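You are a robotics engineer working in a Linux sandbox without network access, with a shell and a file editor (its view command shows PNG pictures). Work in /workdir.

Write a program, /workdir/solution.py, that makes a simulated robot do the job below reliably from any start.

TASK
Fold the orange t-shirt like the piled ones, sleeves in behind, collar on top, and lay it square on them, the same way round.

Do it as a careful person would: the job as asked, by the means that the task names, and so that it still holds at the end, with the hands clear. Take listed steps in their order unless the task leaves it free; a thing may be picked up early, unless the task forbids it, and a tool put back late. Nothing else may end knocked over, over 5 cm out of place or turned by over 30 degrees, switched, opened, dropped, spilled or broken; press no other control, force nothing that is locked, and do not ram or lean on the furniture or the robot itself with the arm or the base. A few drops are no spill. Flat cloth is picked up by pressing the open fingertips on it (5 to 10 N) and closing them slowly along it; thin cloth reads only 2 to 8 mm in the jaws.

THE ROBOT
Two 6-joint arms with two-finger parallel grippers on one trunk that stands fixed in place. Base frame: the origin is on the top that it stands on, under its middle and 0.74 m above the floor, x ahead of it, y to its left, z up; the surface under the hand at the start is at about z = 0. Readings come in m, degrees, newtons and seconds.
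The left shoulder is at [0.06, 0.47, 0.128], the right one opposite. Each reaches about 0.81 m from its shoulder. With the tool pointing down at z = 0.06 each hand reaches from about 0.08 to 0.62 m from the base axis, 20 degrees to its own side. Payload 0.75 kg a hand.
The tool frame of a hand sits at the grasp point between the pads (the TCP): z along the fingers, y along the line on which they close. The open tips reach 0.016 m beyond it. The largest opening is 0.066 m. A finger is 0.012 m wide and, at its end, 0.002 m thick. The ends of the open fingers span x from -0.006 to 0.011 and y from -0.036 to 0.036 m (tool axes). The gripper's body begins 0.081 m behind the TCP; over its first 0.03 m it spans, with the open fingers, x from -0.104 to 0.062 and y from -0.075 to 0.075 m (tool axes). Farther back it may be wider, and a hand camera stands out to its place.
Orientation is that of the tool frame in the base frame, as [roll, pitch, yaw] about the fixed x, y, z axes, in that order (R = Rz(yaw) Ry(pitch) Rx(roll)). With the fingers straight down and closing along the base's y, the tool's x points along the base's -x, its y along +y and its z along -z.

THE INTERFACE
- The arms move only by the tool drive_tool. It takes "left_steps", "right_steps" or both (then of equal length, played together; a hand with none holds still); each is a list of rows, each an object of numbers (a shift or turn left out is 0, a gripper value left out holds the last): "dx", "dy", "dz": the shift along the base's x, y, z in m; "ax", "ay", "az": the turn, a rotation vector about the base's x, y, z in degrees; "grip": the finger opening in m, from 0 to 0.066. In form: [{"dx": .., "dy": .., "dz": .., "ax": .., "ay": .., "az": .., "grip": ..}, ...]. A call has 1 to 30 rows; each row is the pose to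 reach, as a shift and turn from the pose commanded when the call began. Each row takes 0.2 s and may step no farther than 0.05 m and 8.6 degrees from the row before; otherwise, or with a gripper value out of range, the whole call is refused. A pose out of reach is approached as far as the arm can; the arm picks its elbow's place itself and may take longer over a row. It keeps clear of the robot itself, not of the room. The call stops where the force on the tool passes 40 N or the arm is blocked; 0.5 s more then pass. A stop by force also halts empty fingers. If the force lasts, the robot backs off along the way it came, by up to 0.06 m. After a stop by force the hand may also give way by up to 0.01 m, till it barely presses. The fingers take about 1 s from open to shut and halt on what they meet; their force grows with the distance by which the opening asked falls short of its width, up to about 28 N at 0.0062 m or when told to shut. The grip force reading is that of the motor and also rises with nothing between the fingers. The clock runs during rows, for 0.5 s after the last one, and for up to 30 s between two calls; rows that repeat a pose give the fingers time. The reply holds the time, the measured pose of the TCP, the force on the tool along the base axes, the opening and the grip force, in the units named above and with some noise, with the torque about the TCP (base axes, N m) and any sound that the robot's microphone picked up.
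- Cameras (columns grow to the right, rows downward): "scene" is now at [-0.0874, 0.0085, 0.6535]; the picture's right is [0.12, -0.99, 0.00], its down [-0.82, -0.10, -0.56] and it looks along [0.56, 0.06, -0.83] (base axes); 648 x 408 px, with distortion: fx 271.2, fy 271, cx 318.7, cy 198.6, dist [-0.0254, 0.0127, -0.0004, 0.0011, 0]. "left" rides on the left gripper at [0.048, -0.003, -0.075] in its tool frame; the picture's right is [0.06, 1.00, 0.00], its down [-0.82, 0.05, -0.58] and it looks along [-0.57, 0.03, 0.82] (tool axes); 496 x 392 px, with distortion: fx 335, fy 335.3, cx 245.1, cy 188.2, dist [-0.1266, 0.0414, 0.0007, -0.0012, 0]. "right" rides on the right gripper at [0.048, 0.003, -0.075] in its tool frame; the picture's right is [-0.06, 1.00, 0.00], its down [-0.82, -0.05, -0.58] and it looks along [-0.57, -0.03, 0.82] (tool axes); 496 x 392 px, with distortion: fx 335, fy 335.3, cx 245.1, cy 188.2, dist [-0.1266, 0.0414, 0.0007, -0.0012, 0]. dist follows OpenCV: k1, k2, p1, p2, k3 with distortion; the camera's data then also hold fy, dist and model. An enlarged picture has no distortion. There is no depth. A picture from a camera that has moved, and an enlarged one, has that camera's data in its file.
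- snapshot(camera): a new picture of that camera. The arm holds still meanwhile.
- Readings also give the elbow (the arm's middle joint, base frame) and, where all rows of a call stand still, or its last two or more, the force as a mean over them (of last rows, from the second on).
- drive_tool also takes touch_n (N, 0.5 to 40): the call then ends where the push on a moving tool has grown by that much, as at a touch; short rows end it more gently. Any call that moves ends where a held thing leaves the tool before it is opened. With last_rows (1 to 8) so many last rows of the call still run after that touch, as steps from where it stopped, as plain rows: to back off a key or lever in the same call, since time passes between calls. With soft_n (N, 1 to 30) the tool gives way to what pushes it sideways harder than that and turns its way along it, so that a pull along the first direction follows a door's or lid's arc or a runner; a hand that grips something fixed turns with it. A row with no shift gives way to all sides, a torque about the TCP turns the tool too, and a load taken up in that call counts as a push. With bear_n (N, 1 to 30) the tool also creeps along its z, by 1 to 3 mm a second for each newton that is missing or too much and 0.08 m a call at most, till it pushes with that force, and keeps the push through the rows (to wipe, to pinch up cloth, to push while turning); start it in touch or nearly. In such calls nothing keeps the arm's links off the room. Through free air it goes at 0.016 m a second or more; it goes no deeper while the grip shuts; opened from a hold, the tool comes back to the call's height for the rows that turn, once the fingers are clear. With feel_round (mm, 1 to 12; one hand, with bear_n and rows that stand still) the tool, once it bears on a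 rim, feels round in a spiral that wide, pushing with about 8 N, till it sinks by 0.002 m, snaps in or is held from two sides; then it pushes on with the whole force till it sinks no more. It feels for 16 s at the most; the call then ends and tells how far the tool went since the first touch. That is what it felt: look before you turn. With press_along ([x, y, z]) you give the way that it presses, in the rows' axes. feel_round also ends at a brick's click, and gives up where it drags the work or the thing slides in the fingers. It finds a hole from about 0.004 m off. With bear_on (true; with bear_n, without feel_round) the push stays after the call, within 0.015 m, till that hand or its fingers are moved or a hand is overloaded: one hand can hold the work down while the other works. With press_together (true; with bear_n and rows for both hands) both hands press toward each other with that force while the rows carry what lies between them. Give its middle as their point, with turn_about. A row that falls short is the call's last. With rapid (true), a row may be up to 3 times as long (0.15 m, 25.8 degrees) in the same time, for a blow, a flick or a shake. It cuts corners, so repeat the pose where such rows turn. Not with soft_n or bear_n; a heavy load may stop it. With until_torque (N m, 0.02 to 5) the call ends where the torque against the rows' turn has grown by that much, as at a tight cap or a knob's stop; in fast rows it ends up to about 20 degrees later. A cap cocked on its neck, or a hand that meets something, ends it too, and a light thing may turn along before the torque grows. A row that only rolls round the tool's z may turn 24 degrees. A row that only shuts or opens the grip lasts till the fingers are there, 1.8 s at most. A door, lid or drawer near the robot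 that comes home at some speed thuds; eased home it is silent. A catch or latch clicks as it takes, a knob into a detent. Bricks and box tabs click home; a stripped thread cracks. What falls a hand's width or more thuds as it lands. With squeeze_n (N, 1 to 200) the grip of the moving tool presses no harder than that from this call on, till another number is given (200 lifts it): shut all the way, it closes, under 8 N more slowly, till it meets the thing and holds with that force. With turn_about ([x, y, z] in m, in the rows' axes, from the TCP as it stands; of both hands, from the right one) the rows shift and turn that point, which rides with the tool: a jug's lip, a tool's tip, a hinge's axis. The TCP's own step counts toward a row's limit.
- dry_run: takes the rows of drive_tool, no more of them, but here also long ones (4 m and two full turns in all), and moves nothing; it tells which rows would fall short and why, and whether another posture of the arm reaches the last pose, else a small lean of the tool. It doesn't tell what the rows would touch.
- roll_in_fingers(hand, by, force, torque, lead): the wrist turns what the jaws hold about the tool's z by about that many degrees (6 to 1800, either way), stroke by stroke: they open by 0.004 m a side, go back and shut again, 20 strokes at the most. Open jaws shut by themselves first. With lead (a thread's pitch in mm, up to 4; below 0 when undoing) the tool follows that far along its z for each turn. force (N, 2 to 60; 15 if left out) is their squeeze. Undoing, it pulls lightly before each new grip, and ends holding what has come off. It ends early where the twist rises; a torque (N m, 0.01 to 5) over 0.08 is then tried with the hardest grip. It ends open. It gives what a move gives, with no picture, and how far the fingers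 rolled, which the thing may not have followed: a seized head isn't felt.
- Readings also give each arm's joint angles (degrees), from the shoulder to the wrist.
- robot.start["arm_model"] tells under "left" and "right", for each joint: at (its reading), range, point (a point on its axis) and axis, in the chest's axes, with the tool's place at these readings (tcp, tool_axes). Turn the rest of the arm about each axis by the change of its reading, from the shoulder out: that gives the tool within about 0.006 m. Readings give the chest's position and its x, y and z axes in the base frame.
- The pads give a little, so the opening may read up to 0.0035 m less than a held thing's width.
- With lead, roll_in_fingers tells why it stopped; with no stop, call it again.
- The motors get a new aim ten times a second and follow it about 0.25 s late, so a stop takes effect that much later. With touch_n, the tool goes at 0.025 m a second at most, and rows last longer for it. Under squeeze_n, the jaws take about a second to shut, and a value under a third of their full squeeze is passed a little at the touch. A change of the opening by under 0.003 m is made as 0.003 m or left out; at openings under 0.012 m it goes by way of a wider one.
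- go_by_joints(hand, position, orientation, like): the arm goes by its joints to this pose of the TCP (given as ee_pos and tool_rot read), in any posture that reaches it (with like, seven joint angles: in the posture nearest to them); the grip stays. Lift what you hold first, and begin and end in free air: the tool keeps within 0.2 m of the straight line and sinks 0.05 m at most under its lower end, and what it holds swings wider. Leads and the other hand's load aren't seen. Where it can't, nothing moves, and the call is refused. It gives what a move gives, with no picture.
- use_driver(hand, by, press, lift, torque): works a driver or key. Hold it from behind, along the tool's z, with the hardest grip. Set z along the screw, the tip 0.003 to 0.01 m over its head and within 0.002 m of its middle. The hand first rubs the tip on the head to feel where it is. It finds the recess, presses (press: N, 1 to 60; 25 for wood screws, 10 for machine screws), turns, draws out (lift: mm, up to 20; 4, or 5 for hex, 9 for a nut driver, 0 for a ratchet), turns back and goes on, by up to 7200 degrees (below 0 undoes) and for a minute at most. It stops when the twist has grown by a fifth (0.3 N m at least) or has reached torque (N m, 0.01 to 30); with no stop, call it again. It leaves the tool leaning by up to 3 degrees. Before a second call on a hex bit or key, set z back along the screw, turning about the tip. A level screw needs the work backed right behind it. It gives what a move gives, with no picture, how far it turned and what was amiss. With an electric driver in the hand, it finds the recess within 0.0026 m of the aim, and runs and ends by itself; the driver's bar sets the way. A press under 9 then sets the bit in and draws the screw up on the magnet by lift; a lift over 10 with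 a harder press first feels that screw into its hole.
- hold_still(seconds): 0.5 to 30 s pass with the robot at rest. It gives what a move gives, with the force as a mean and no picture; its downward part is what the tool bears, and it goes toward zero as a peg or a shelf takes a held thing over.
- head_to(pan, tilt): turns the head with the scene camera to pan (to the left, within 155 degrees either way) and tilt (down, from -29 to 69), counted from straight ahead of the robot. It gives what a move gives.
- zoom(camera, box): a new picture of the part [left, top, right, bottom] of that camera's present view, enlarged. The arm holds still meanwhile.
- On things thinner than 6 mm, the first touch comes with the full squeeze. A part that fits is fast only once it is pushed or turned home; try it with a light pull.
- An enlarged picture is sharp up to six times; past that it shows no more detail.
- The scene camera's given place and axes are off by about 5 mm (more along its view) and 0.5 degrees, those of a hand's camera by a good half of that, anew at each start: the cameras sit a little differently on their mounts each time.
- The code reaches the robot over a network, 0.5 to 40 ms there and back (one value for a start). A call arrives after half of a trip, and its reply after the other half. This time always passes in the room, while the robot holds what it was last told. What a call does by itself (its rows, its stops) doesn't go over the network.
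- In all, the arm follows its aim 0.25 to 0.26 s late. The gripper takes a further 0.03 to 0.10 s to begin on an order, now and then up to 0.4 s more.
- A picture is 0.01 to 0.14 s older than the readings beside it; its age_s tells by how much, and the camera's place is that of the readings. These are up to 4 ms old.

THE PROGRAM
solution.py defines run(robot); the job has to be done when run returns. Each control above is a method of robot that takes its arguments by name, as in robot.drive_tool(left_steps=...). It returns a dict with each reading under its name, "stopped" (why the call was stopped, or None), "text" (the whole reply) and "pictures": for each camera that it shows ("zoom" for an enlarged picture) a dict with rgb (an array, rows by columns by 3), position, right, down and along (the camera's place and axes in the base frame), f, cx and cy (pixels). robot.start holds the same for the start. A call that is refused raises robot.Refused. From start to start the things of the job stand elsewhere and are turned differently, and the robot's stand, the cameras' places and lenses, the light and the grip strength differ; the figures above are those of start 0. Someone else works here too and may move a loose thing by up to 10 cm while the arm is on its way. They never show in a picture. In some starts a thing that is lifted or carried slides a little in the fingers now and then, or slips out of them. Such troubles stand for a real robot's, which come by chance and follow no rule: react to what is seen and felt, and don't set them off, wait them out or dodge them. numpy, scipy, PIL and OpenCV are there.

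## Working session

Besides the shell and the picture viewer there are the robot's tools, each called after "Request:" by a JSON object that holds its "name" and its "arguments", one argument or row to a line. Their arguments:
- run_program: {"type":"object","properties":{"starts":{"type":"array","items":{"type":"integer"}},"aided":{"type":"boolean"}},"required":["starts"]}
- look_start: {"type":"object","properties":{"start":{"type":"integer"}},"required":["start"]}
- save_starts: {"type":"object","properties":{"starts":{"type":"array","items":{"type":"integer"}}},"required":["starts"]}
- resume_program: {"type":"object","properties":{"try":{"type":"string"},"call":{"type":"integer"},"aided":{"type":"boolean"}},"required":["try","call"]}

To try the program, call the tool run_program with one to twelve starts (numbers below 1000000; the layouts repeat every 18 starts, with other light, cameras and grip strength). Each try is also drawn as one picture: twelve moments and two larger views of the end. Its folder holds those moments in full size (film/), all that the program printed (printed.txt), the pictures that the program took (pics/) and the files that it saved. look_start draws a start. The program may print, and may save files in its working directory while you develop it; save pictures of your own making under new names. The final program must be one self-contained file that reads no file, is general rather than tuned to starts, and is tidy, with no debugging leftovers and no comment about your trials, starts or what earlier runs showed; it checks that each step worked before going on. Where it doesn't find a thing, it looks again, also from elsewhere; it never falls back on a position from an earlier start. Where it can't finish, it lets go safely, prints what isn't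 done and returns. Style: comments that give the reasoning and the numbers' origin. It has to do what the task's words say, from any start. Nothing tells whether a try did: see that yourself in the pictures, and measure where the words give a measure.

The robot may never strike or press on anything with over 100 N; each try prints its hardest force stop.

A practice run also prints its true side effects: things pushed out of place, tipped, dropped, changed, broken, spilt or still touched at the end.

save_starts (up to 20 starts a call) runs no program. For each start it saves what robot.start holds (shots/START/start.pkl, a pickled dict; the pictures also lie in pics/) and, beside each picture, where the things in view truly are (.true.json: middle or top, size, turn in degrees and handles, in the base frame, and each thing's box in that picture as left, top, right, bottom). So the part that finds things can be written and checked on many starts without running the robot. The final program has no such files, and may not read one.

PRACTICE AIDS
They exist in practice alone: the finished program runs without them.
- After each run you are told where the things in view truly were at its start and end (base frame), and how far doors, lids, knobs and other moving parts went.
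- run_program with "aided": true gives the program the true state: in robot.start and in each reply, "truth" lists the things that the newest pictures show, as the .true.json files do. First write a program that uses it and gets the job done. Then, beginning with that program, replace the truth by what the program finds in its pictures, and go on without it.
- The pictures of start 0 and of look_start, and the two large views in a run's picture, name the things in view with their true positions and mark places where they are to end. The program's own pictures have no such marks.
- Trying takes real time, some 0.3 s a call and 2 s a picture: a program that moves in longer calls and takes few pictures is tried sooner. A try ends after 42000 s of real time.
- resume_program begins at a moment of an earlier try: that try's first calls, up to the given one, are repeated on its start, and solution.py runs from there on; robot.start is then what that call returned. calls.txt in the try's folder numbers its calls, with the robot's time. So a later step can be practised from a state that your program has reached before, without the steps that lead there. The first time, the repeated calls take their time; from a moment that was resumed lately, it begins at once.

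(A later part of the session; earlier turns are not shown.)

View /workdir/view/g.png

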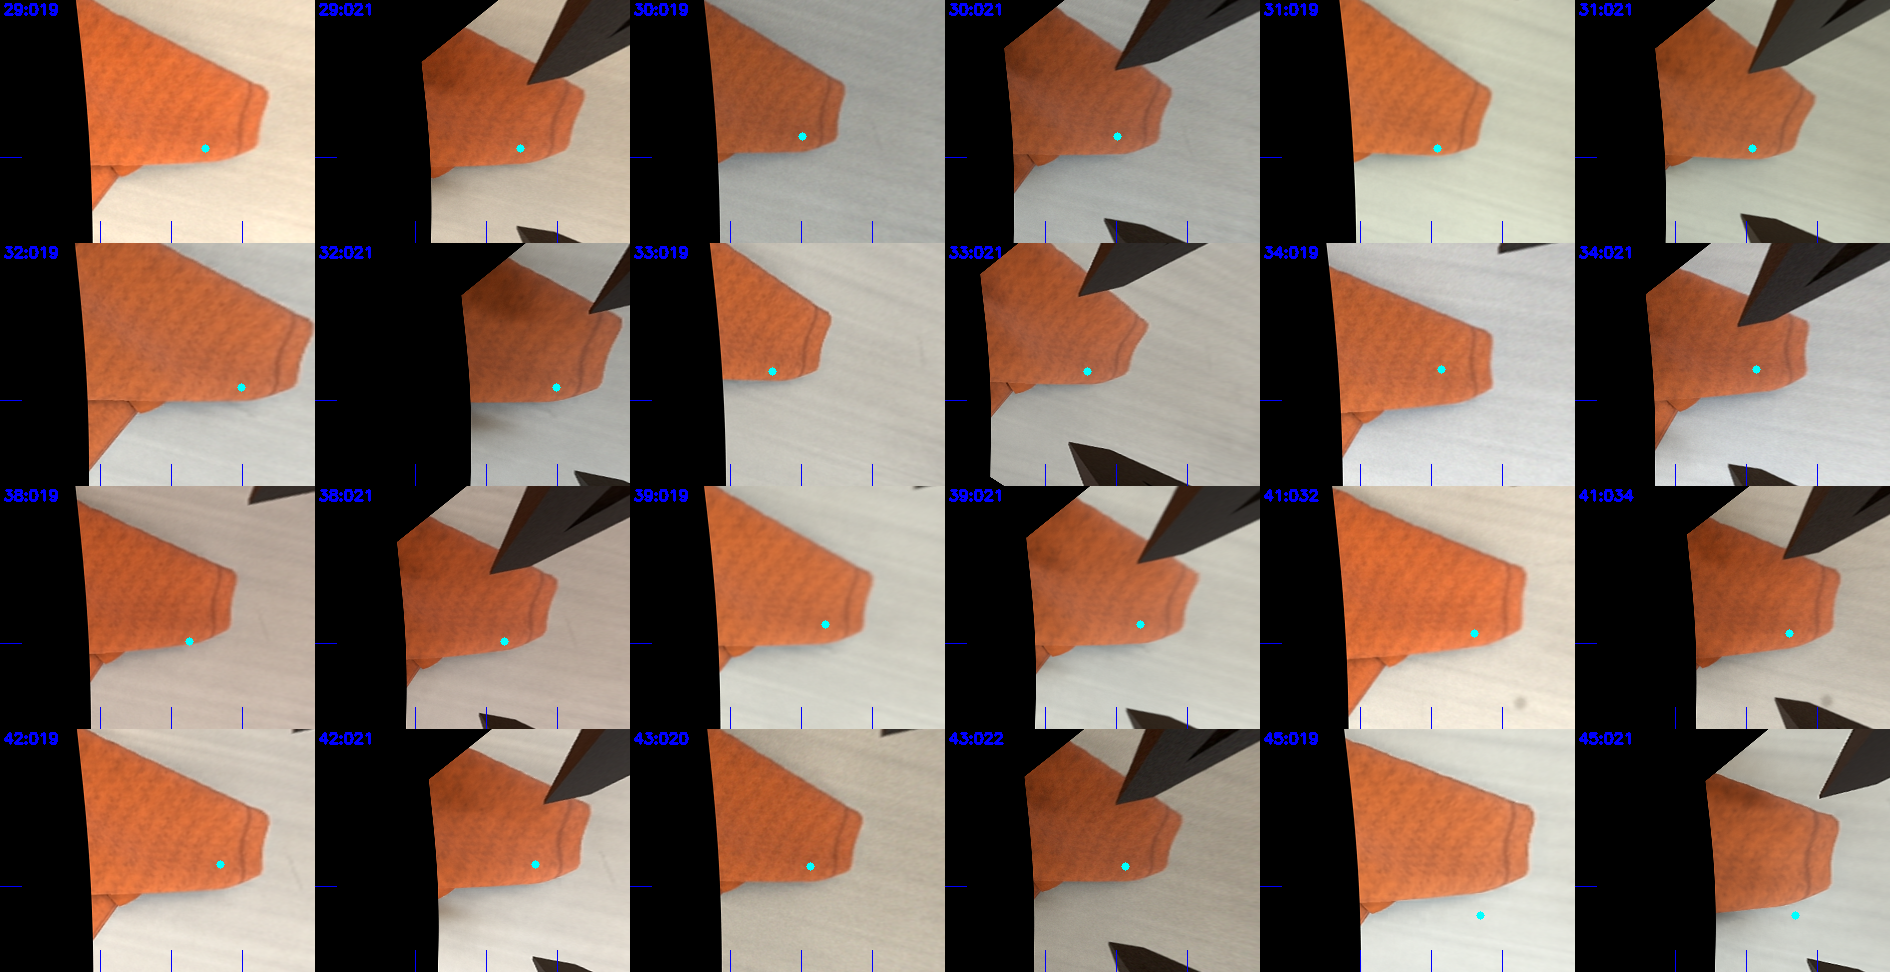

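```bash
cd /workdir; python dev/ph.py 016 all 450 'first_side' scene 170,140,390,320 0 4; cp view/g.png view/g1.png; python dev/ph.py 016 all 470 'first_side' scene 130,40,490,360 1 4
```

```text
(no output)
```

View /workdir/view/g1.png

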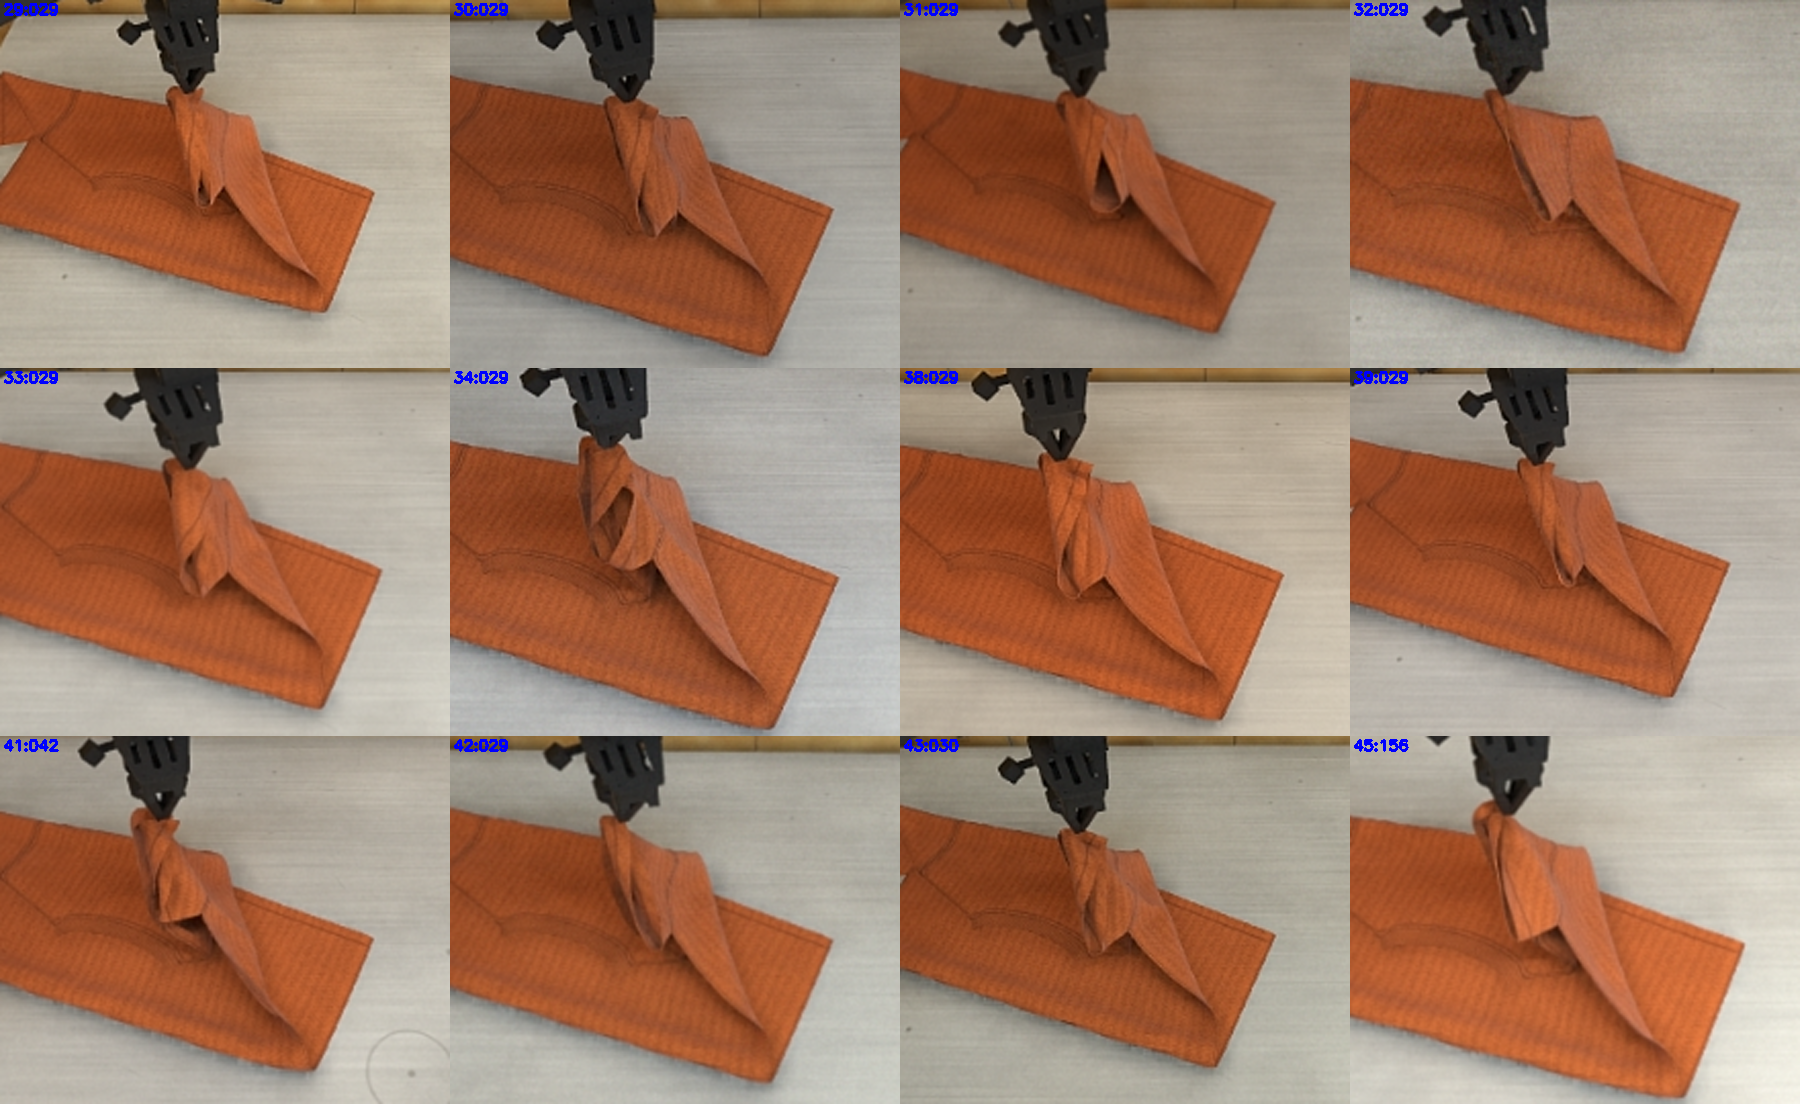

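View /workdir/view/g.png

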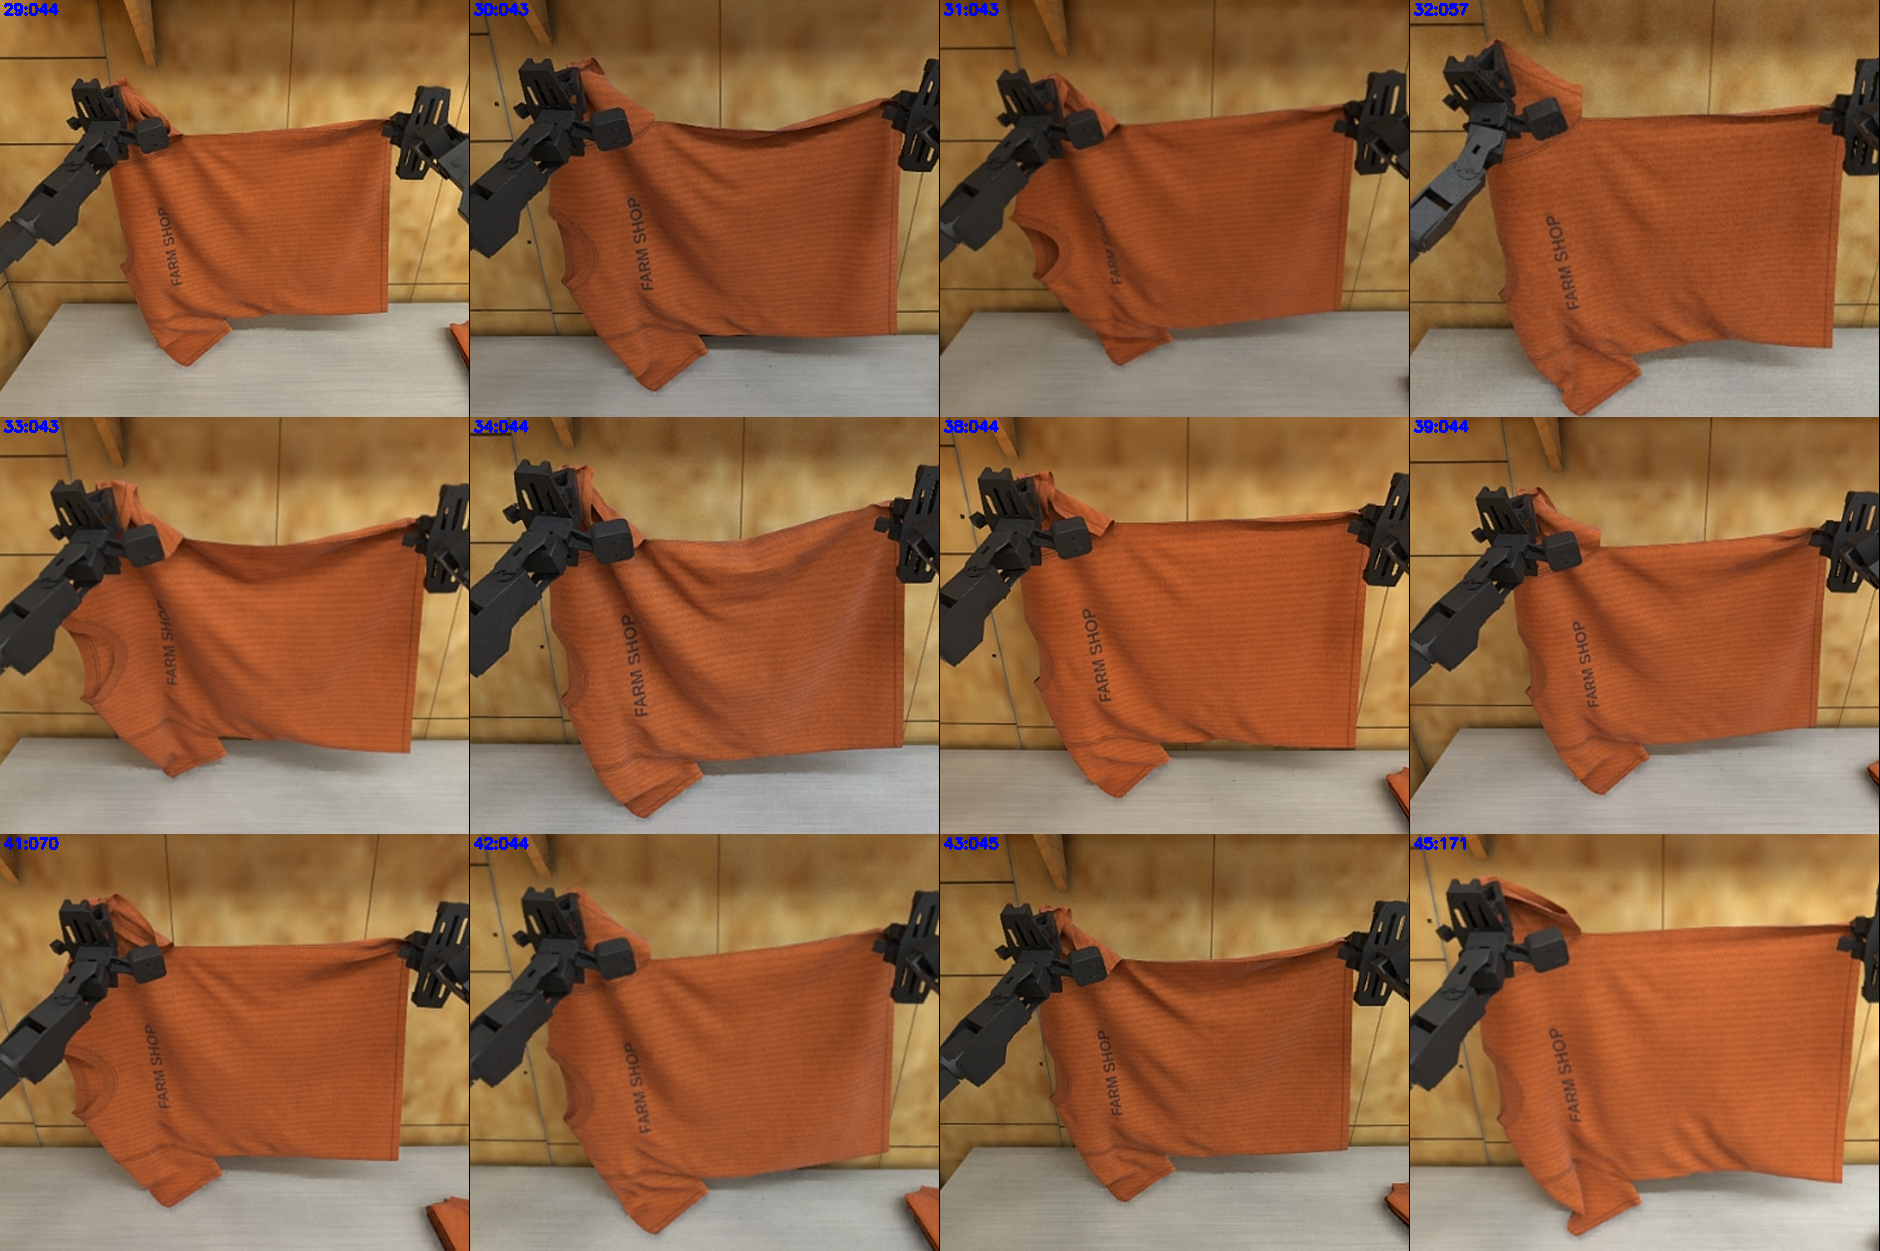

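```bash
cd /workdir; for s in 29 32 34 39 43 45; do echo == $s; awk '/place/{p=1} p' runs/016_start$s/log.txt | grep -E "place.grasp|grasp.bear|aim h|  aim|  far|place.carry|top_z" | head -14 | cut -c1-170; done; python dev/ph.py 016 29,32,34,39,43,45 320 'grasp.aim|place.grasp' left,right - -6,-5,-4,-3,-2,-1 1
```

```text
== 29
170 place.grasp            t=214.5 (4745s) L [233 310  46] Fz 0.7 w 54.0/0 | R [262 115  50] Fz 0.0 w 54.0/0 
171 place.grasp            t=215.4 (4790s) L [240 301  29] Fz 1.5 w 54.0/0 | R [262 116  30] Fz 0.5 w 54.0/0 
172 grasp.bear             t=216.8 (4867s) L [240 300  24] Fz 30.1 w 54.3/1 | R [262 116  23] Fz 15.2 w 54.0/0 
173 grasp.bear             t=217.9 (4942s) L [237 303  24] Fz 0.7 w 54.0/0 | R [262 116  23] Fz 6.8 w 54.0/0 
174 grasp.bear             t=219.0 (5009s) L [239 302  24] Fz 34.4 w 54.7/2 | R [262 116  23] Fz 5.2 w 54.0/0 
175 place.grasp            t=219.8 (5062s) L [238 301  24] Fz 7.1 w 52.8/0 | R [265 115  22] Fz 3.7 w 10.6/2 stopped in row 1 (left hand): the force on the tool passed it
176 place.grasp            t=221.9 (5216s) L [238 301  24] Fz 4.4 w 4.6/33 | R [267 115  24] Fz 1.4 w 1.9/32 
179 place.carry            t=224.9 (5408s) L [329 306 389] Fz -2.8 w 4.2/32 | R [324 117 370] Fz -1.5 w 1.9/32 
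184 place.carry            t=230.4 (5717s) L [ 196 -102  386] Fz -3.8 w 4.2/33 | R [ 256 -298  420] Fz 1.5 w 1.9/33 
186 place.carry            t=235.0 (5888s) L [470 -14 111] Fz -0.9 w 4.2/33 | R [ 522 -209  108] Fz -1.0 w 1.9/33 
189 place.carry            t=236.3 (5985s) L [504 -11  72] Fz 1.5 w 4.6/33 | R [ 561 -197   71] Fz 0.5 w 1.9/33 
   top_z 0.122 neck [0.04, 0.069] corners [[0.138, 0.127], [-0.246, 0.081], [-0.236, -0.03], [0.129, -0.114]] own [[0.135, 0.027], [0.077, -0.134], [-0.236, 0.017], [-0.0
== 32
183 place.grasp            t=224.8 (5651s) L [249 341  45] Fz 0.0 w 54.0/0 | R [272 124  48] Fz -0.2 w 54.0/0 
184 place.grasp            t=225.7 (5718s) L [259 336  29] Fz 0.5 w 54.0/0 | R [274 126  31] Fz 1.6 w 54.0/0 
185 grasp.bear             t=227.0 (5797s) L [261 334  25] Fz 19.9 w 54.0/0 | R [275 128  28] Fz 8.5 w 54.0/0 
186 grasp.bear             t=228.1 (5841s) L [259 336  25] Fz 1.8 w 53.8/0 | R [275 128  28] Fz 10.9 w 53.8/0 
187 grasp.bear             t=229.2 (5885s) L [261 335  25] Fz 16.3 w 54.0/0 | R [275 128  28] Fz 8.5 w 53.8/0 
188 place.grasp            t=234.7 (6264s) L [262 334  23] Fz 7.8 w 6.9/7 | R [277 127  27] Fz 7.9 w 7.8/29 
191 place.carry            t=237.7 (6399s) L [345 338 396] Fz -3.2 w 4.0/32 | R [335 121 358] Fz -0.9 w 7.3/28 
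196 place.carry            t=242.9 (6606s) L [156 -46 396] Fz -3.0 w 4.0/32 | R [ 176 -274  434] Fz 1.4 w 7.1/28 
198 place.carry            t=247.7 (6802s) L [448 -26 110] Fz -0.2 w 4.0/32 | R [ 461 -245  111] Fz -0.4 w 7.1/28 
201 place.carry            t=249.2 (6900s) L [490 -24  71] Fz 1.4 w 4.0/32 | R [ 512 -238   75] Fz 1.6 w 7.6/29 
   top_z 0.098 neck [0.139, 0.034] corners [[0.186, 0.12], [-0.151, 0.11], [-0.114, -0.158], [0.187, -0.124]] own [[0.175, 0.014], [0.146, -0.091], [0.03, 0.004], [-0.089
== 34
168 place.grasp            t=209.4 (4820s) L [209 303  47] Fz 0.2 w 54.0/0 | R [273  96  50] Fz -0.6 w 53.7/0 
169 place.grasp            t=210.4 (4858s) L [216 293  29] Fz 0.9 w 54.0/0 | R [274  98  29] Fz 0.8 w 53.7/0 
170 grasp.bear             t=211.7 (4940s) L [215 292  23] Fz 33.4 w 54.1/0 | R [274  98  25] Fz 14.6 w 53.9/1 
171 grasp.bear             t=212.8 (5006s) L [212 296  24] Fz -1.1 w 54.0/0 | R [274  98  25] Fz 5.7 w 53.6/0 
172 grasp.bear             t=213.9 (5076s) L [214 292  23] Fz 26.5 w 54.3/1 | R [274  98  25] Fz 6.8 w 53.7/0 
173 place.grasp            t=215.2 (5173s) L [211 297  22] Fz -1.8 w 0.0/23 | R [278  98  25] Fz 6.9 w 4.5/33 
176 place.grasp            t=216.0 (5225s) L [212 297  61] Fz -1.3 w 0.0/23 
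  far left None 0.013
  aim left near -0.01 tilt 5.7 along None
181 place.grasp            t=219.3 (5453s) L [215 303  46] Fz -0.5 w 60.0/0 
182 place.grasp            t=220.3 (5513s) L [223 293  29] Fz 0.4 w 60.0/0 
183 grasp.bear             t=221.6 (5622s) L [224 292  22] Fz 26.9 w 60.2/1 
184 grasp.bear             t=222.7 (5722s) L [222 294  22] Fz 0.0 w 60.0/0 
185 grasp.bear             t=223.8 (5793s) L [223 293  22] Fz 33.3 w 60.4/1 
== 39
163 place.grasp            t=203.7 (4739s) L [235 343  46] Fz 0.2 w 59.9/0 | R [241 129  50] Fz 0.5 w 59.9/0 
164 place.grasp            t=204.7 (4761s) L [244 336  29] Fz 1.3 w 59.9/0 | R [244 130  29] Fz 1.1 w 59.9/0 
165 grasp.bear             t=206.0 (4826s) L [244 335  23] Fz 36.1 w 60.8/1 | R [244 130  29] Fz 7.3 w 59.7/0 
166 grasp.bear             t=207.2 (4889s) L [241 338  25] Fz 0.5 w 59.9/0 | R [244 130  29] Fz 8.2 w 59.7/0 
167 grasp.bear             t=208.3 (4953s) L [243 336  23] Fz 29.2 w 60.8/2 | R [244 130  29] Fz 8.6 w 59.7/0 
168 place.grasp            t=209.1 (4997s) L [242 336  23] Fz 7.6 w 58.6/0 | R [244 130  28] Fz 0.7 w 16.5/0 stopped in row 1 (left hand): the force on the tool passed it
169 place.grasp            t=210.6 (5114s) L [241 335  23] Fz 1.3 w 2.2/21 | R [244 130  28] Fz 1.6 w 5.4/21 
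172 place.carry            t=213.7 (5305s) L [321 343 404] Fz -2.0 w 1.9/22 | R [318 126 380] Fz -2.0 w 5.1/21 
177 place.carry            t=219.3 (5618s) L [158 -94 397] Fz -2.3 w 1.9/21 | R [ 197 -325  439] Fz -0.1 w 5.1/21 
179 place.carry            t=224.5 (5855s) L [448 -33 111] Fz 0.2 w 1.9/21 | R [ 490 -253  110] Fz 0.1 w 5.1/21 
182 place.carry            t=225.8 (5965s) L [485 -28  70] Fz -0.4 w 1.9/21 | R [ 530 -248   72] Fz 0.1 w 5.4/21 
   top_z 0.097 neck [0.016, -0.151] corners [[0.131, 0.109], [-0.248, -0.027], [-0.197, -0.169], [0.162, -0.141]] own [[0.036, 0.059], [0.109, -0.098], [-0.09, -0.011], [
== 43
172 place.grasp            t=211.4 (4884s) L [230 325  45] Fz 0.8 w 54.0/0 | R [255 136  48] Fz 0.0 w 54.4/0 
173 place.grasp            t=212.3 (4925s) L [239 319  27] Fz 1.3 w 54.0/0 | R [254 135  27] Fz 1.2 w 54.4/0 
174 grasp.bear             t=213.7 (4990s) L [240 318  20] Fz 10.0 w 54.0/0 | R [254 136  24] Fz 14.2 w 54.4/0 
175 grasp.bear             t=214.8 (5059s) L [240 318  20] Fz 9.3 w 53.6/0 | R [255 136  24] Fz 4.6 w 54.4/0 
176 place.grasp            t=217.1 (5227s) L [242 317  23] Fz 8.2 w 4.3/33 | R [256 138  21] Fz 10.3 w 1.8/33 
179 place.carry            t=219.9 (5421s) L [323 320 384] Fz -3.0 w 4.3/33 | R [320 131 344] Fz -1.9 w 1.8/33 
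184 place.carry            t=225.3 (5699s) L [159 -93 382] Fz -3.2 w 4.3/33 | R [ 195 -287  423] Fz 1.6 w 1.8/33 
186 place.carry            t=229.9 (5870s) L [441 -45 111] Fz 0.1 w 4.3/33 | R [ 467 -231  110] Fz -0.5 w 1.8/33 
189 place.carry            t=231.2 (6000s) L [478 -38  70] Fz 1.4 w 4.3/33 | R [ 513 -221   72] Fz 0.3 w 1.8/33 
   top_z 0.119 neck [0.056, -0.119] corners [[0.154, 0.108], [-0.094, 0.118], [-0.214, -0.135], [0.119, -0.105]] own [[0.152, 0.013], [-0.094, 0.118], [-0.149, -0.016], [
== 45
283 place.grasp            t=314.4 (7276s) L [240 337  50] Fz -0.1 w 53.9/0 | R [276 107  49] Fz -0.5 w 53.7/0 
284 place.grasp            t=315.3 (7307s) L [242 336  28] Fz 33.9 w 54.8/2 | R [277 108  30] Fz 1.9 w 53.7/0 
285 grasp.bear             t=316.6 (7361s) L [241 337  30] Fz 1.1 w 53.9/0 | R [278 111  24] Fz 9.3 w 53.7/0 
286 grasp.bear             t=317.9 (7405s) L [242 336  28] Fz 8.8 w 54.1/1 | R [278 111  24] Fz 5.6 w 53.7/0 stopped in row 3 (left hand): the force on the tool passed it
287 place.grasp            t=323.5 (7642s) L [245 333  25] Fz 8.7 w 5.1/4 | R [280 114  24] Fz 9.1 w 7.7/12 
290 place.carry            t=326.5 (7753s) L [334 343 394] Fz -2.3 w 2.9/25 | R [339 109 357] Fz -1.0 w 6.8/9 
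295 place.carry            t=332.1 (7915s) L [149 -65 393] Fz -0.2 w 2.9/26 | R [ 169 -309  431] Fz 0.5 w 6.6/9 
297 place.carry            t=336.9 (8092s) L [437 -36 106] Fz -0.1 w 2.9/25 | R [ 458 -267  106] Fz -0.1 w 5.9/8 
300 place.carry            t=338.1 (8153s) L [476 -32  66] Fz 0.3 w 2.9/26 | R [ 503 -264   72] Fz 0.2 w 6.2/8 
   top_z 0.096 neck [0.019, -0.171] corners [[0.131, 0.148], [-0.265, 0.007], [-0.192, -0.168], [0.19, -0.073]] own [[0.079, 0.138], [0.118, -0.1], [-0.01, 0.005], [-0.19
```

View /workdir/view/g.png

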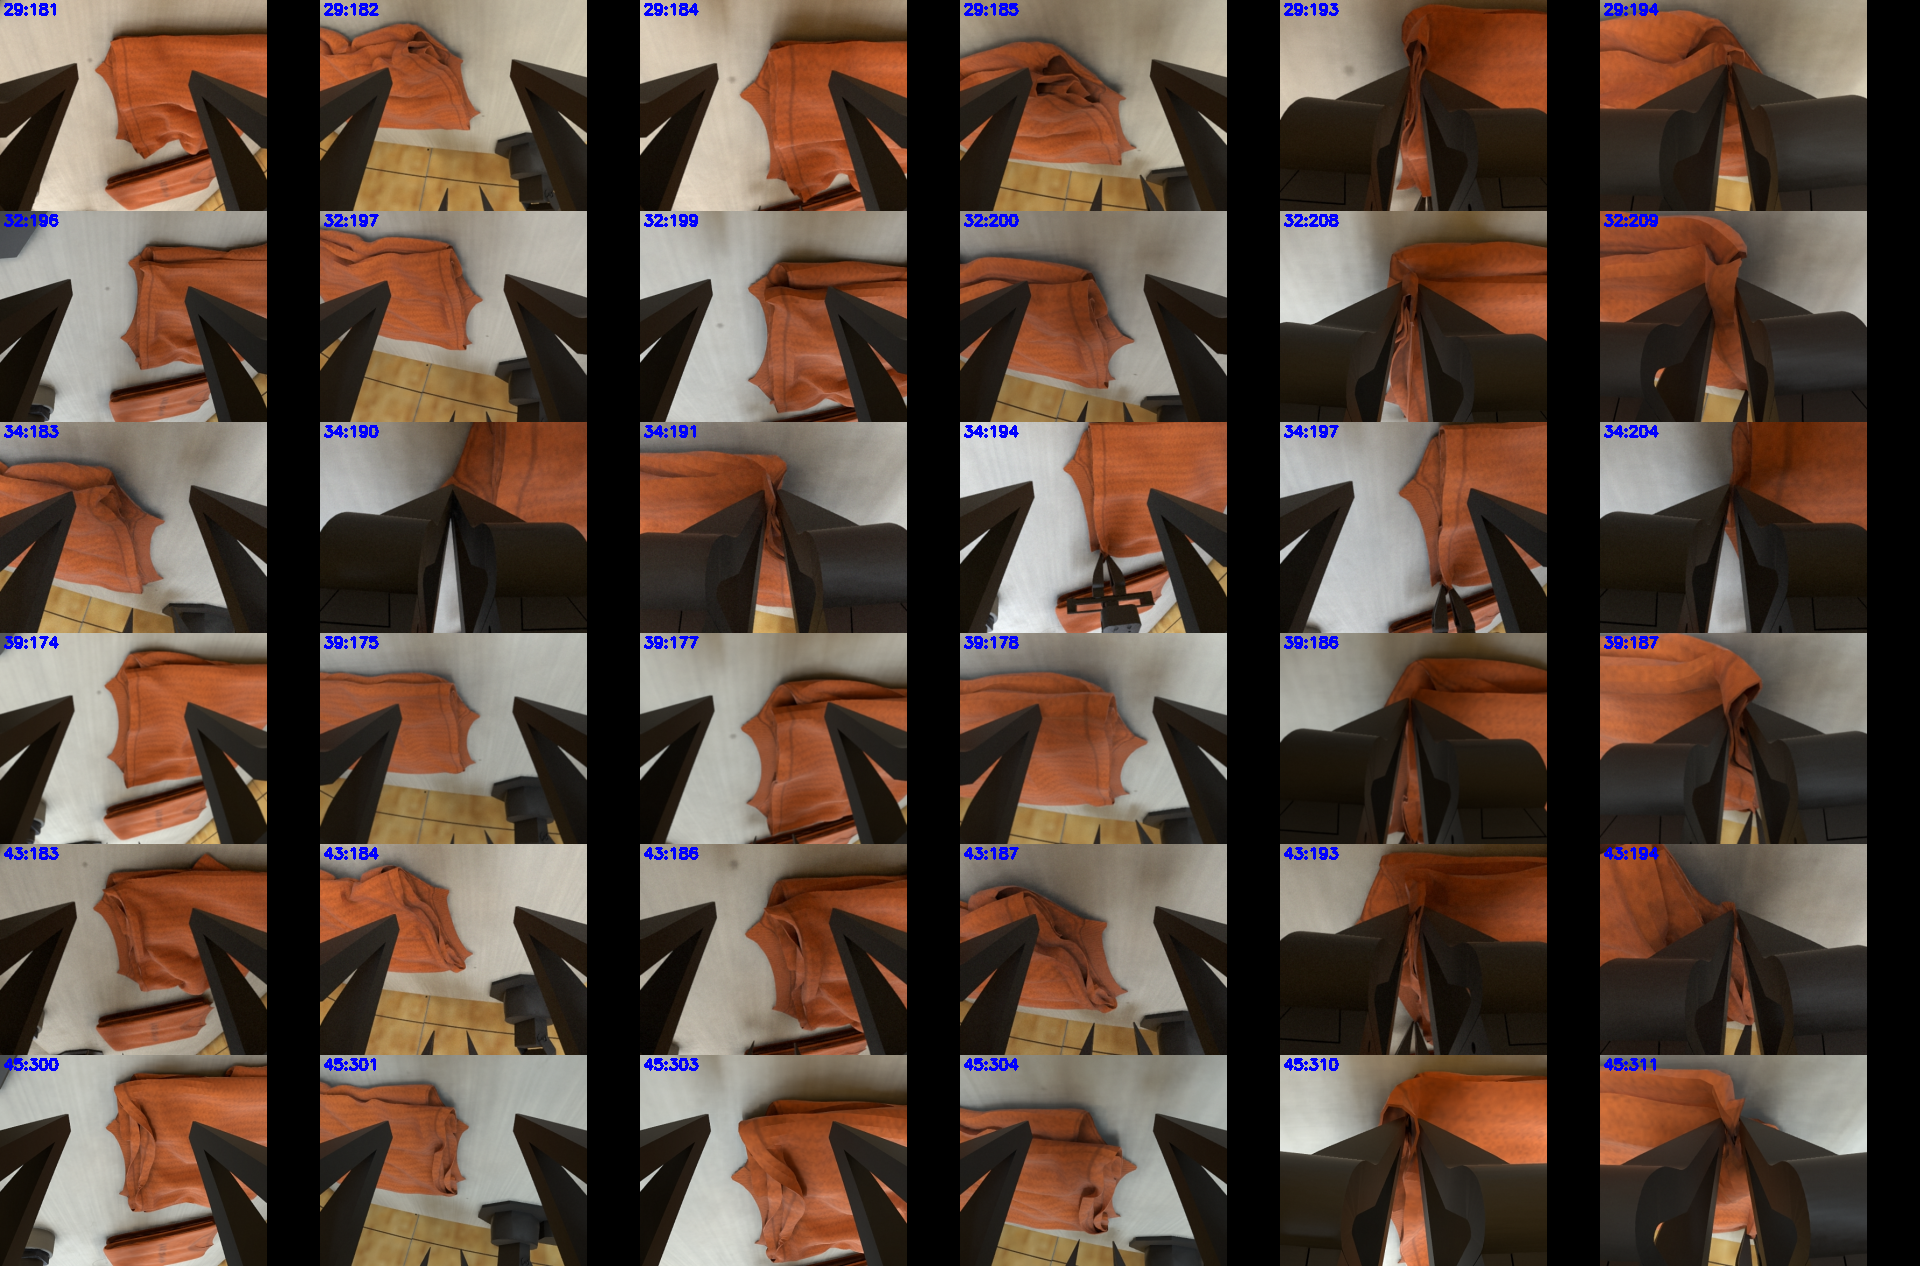

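```bash
cd /workdir; cat dev/fin.py; cat dev/sizes.py; python dev/sizes.py 014 015; python dev/fin.py 015 all
```

```text
import sys,glob,re
sys.path.insert(0,'/workdir/dev')
from util import *
# fin.py runno starts|all : per start, hanging packet, right and left oblique views after placing
no=sys.argv[1]; runs=sorted(glob.glob(f'/workdir/runs/{no}_*'),key=lambda r:int(re.findall(r'start(\d+)',r)[0]))
if sys.argv[2]!='all': runs=[r for r in runs if re.findall(r'start(\d+)',r)[0] in sys.argv[2].split(',')]
rows=[]
for r in runs:
    fs=sorted(glob.glob(r+'/pics/*.png')); z=[i for i,f in enumerate(fs) if 'zoom' in f]
    if not z: continue
    sel=fs[z[0]+1:z[0]+3]; ims=[cv2.imread(f) for f in sel]
    for im,f in zip(ims,sel): cv2.putText(im,re.findall(r'start(\d+)',r)[0]+':'+f.split('/')[-1][:9],(3,14),0,0.5,(255,0,0),2)
    rows.append(np.hstack(ims))
while len(rows)%2: rows.append(np.zeros_like(rows[0]))
cv2.imwrite('/workdir/view/g.png',np.vstack([np.hstack(rows[i:i+2]) for i in range(0,len(rows),2)]))
import sys,glob,re,numpy as np,ast
for no in sys.argv[1:]:
  for r in sorted(glob.glob(f'/workdir/runs/{no}_*'),key=lambda r:int(re.findall(r'start(\d+)',r)[0])):
    L=open(r+'/log.txt').read().split('\n'); n=re.findall(r'start(\d+)',r)[0]
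    k=[i for i,l in enumerate(L) if l.startswith('PLACED')]
    sh=[i for i,l in enumerate(L) if l.startswith('Shape')]
    if not k or len(sh)<5: continue
    m=re.search(r'Frame\(\[\s*(\S+)\s+(\S+)\s*\], (\S+)\)',L[sh[-1]]); o=np.array([float(m[1]),float(m[2])]); a=np.radians(float(m[3]))
    t=ast.literal_eval(L[sh[-1]+1].split('TRUE')[1].strip()); R=np.array([[np.cos(a),np.sin(a)],[-np.sin(a),np.cos(a)]])
    c=(np.array(t['corners'])[:,:2]-o)@R.T; nk=R@(np.array(t['neck'][:2])-o)
    up=c[c[:,1]>0,0]; dn=c[c[:,1]<0,0]
    p=L[k[0]+1]; pn=ast.literal_eval(re.search(r'neck (\[.*?\])',p)[1]); pc=np.array(ast.literal_eval(re.search(r'corners (\[\[.*?\]\])',p)[1]))
    u=pc[pc[:,0]>0,1]; d=pc[pc[:,0]<0,1]
    calls=[l for l in L if re.match(r'\s*\d+ \S*place',l) and '|' in l]
    sp=[]
    for l in calls:
        v=[np.array([int(x) for x in g.split()]) for g in re.findall(r'[LR] \[(.*?)\]',l)]; sp.append(int(np.linalg.norm(v[0]-v[1])))
    print(no,n,f'packet sh {nk[0]-up.min():.3f}/{up.max()-nk[0]:.3f} foot {np.ptp(dn):.3f} z {t["top_z"]} | placed sh {pn[1]-u.min():.3f}/{u.max()-pn[1]:.3f} [{u.min():.3f} {u.max():.3f}] foot {np.ptp(d):.3f} [{d.min():.3f} {d.max():.3f}] neck {pn}',sp)
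014 18 packet sh 0.147/0.143 foot 0.266 z 0.04 | placed sh 0.172/0.138 [-0.140 0.170] foot 0.251 [-0.116 0.135] neck [0.16, 0.032] [217, 213, 218, 215, 234, 228, 221, 220, 220, 222]
014 19 packet sh 0.152/0.123 foot 0.271 z 0.048 | placed sh 0.197/0.129 [-0.168 0.158] foot 0.284 [-0.151 0.133] neck [0.168, 0.029] [212, 211, 213, 215, 217, 227, 217, 217, 218, 218]
014 20 packet sh 0.145/0.162 foot 0.293 z 0.047 | placed sh 0.155/0.159 [-0.163 0.151] foot 0.288 [-0.144 0.144] neck [0.179, -0.008] [235, 231, 233, 239, 236, 237, 248, 239, 239, 239, 238]
014 21 packet sh 0.148/0.148 foot 0.293 z 0.038 | placed sh 0.163/0.158 [-0.172 0.149] foot 0.301 [-0.161 0.140] neck [0.183, -0.009] [248, 247, 251, 251, 253, 265, 260, 261, 263, 265]
014 22 packet sh 0.136/0.121 foot 0.274 z 0.048 | placed sh 0.161/0.126 [-0.143 0.144] foot 0.248 [-0.123 0.125] neck [0.174, 0.018] [215, 213, 217, 214, 224, 226, 225, 218, 219, 220, 222]
014 23 packet sh 0.149/0.132 foot 0.278 z 0.045 | placed sh 0.160/0.139 [-0.136 0.163] foot 0.263 [-0.136 0.127] neck [0.161, 0.024] [216, 213, 211, 214, 218, 224, 214, 214, 214, 216]
014 25 packet sh 0.132/0.174 foot 0.286 z 0.04 | placed sh 0.158/0.166 [-0.158 0.166] foot 0.288 [-0.143 0.145] neck [0.173, -0.0] [241, 238, 241, 241, 239, 247, 251, 244, 243, 246, 246]
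014 29 packet sh 0.137/0.126 foot 0.274 z 0.04 | placed sh 0.146/0.153 [-0.168 0.131] foot 0.268 [-0.141 0.127] neck [0.17, -0.022] [214, 211, 211, 212, 217, 209, 229, 221, 221, 221, 220]
014 31 packet sh 0.081/0.136 foot 0.276 z 0.047 | placed sh 0.178/0.134 [-0.156 0.156] foot 0.258 [-0.116 0.142] neck [0.177, 0.022] [226, 224, 224, 225, 235, 236, 225, 226, 225, 230]
014 35 packet sh 0.149/0.158 foot 0.275 z 0.045 | placed sh 0.169/0.132 [-0.161 0.140] foot 0.285 [-0.138 0.147] neck [0.179, 0.008] [240, 239, 238, 231, 239, 251, 242, 243, 246, 246]
015 19 packet sh 0.133/0.132 foot 0.266 z 0.04 | placed sh 0.138/0.147 [-0.152 0.133] foot 0.275 [-0.151 0.124] neck [0.162, -0.014] [224, 222, 224, 226, 226, 227, 236, 227, 228, 230, 231]
015 31 packet sh 0.132/0.110 foot 0.257 z 0.048 | placed sh 0.205/0.116 [-0.162 0.159] foot 0.231 [-0.123 0.108] neck [0.156, 0.043] [217, 214, 212, 216, 208, 218, 221, 215, 214, 217, 218]
015 35 packet sh 0.123/0.136 foot 0.252 z 0.041 | placed sh 0.174/0.144 [-0.180 0.138] foot 0.240 [-0.117 0.123] neck [0.166, -0.006] [217, 216, 217, 209, 218, 225, 219, 222, 225, 226]
015 36 packet sh 0.121/0.125 foot 0.258 z 0.043 | placed sh 0.159/0.138 [-0.168 0.129] foot 0.237 [-0.109 0.128] neck [0.156, -0.009] [209, 207, 209, 205, 218, 215, 210, 211, 212, 214]
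015 40 packet sh 0.125/0.117 foot 0.256 z 0.046 | placed sh 0.147/0.174 [-0.171 0.150] foot 0.240 [-0.111 0.129] neck [0.152, -0.024] [212, 209, 209, 208, 216, 218, 220, 212, 211, 212, 214]
015 42 packet sh 0.149/0.110 foot 0.266 z 0.047 | placed sh 0.207/0.119 [-0.168 0.158] foot 0.257 [-0.118 0.139] neck [0.147, 0.039] [226, 223, 226, 226, 234, 236, 230, 229, 231, 231]
015 44 packet sh 0.112/0.136 foot 0.253 z 0.041 | placed sh 0.134/0.155 [-0.157 0.132] foot 0.248 [-0.109 0.139] neck [0.16, -0.023] [204, 205, 208, 208, 207, 212, 219, 212, 213, 213, 215]
015 46 packet sh 0.146/0.110 foot 0.256 z 0.041 | placed sh 0.176/0.116 [-0.170 0.122] foot 0.252 [-0.132 0.120] neck [0.154, 0.006] [194, 193, 195, 202, 199, 210, 200, 200, 203, 204]
```

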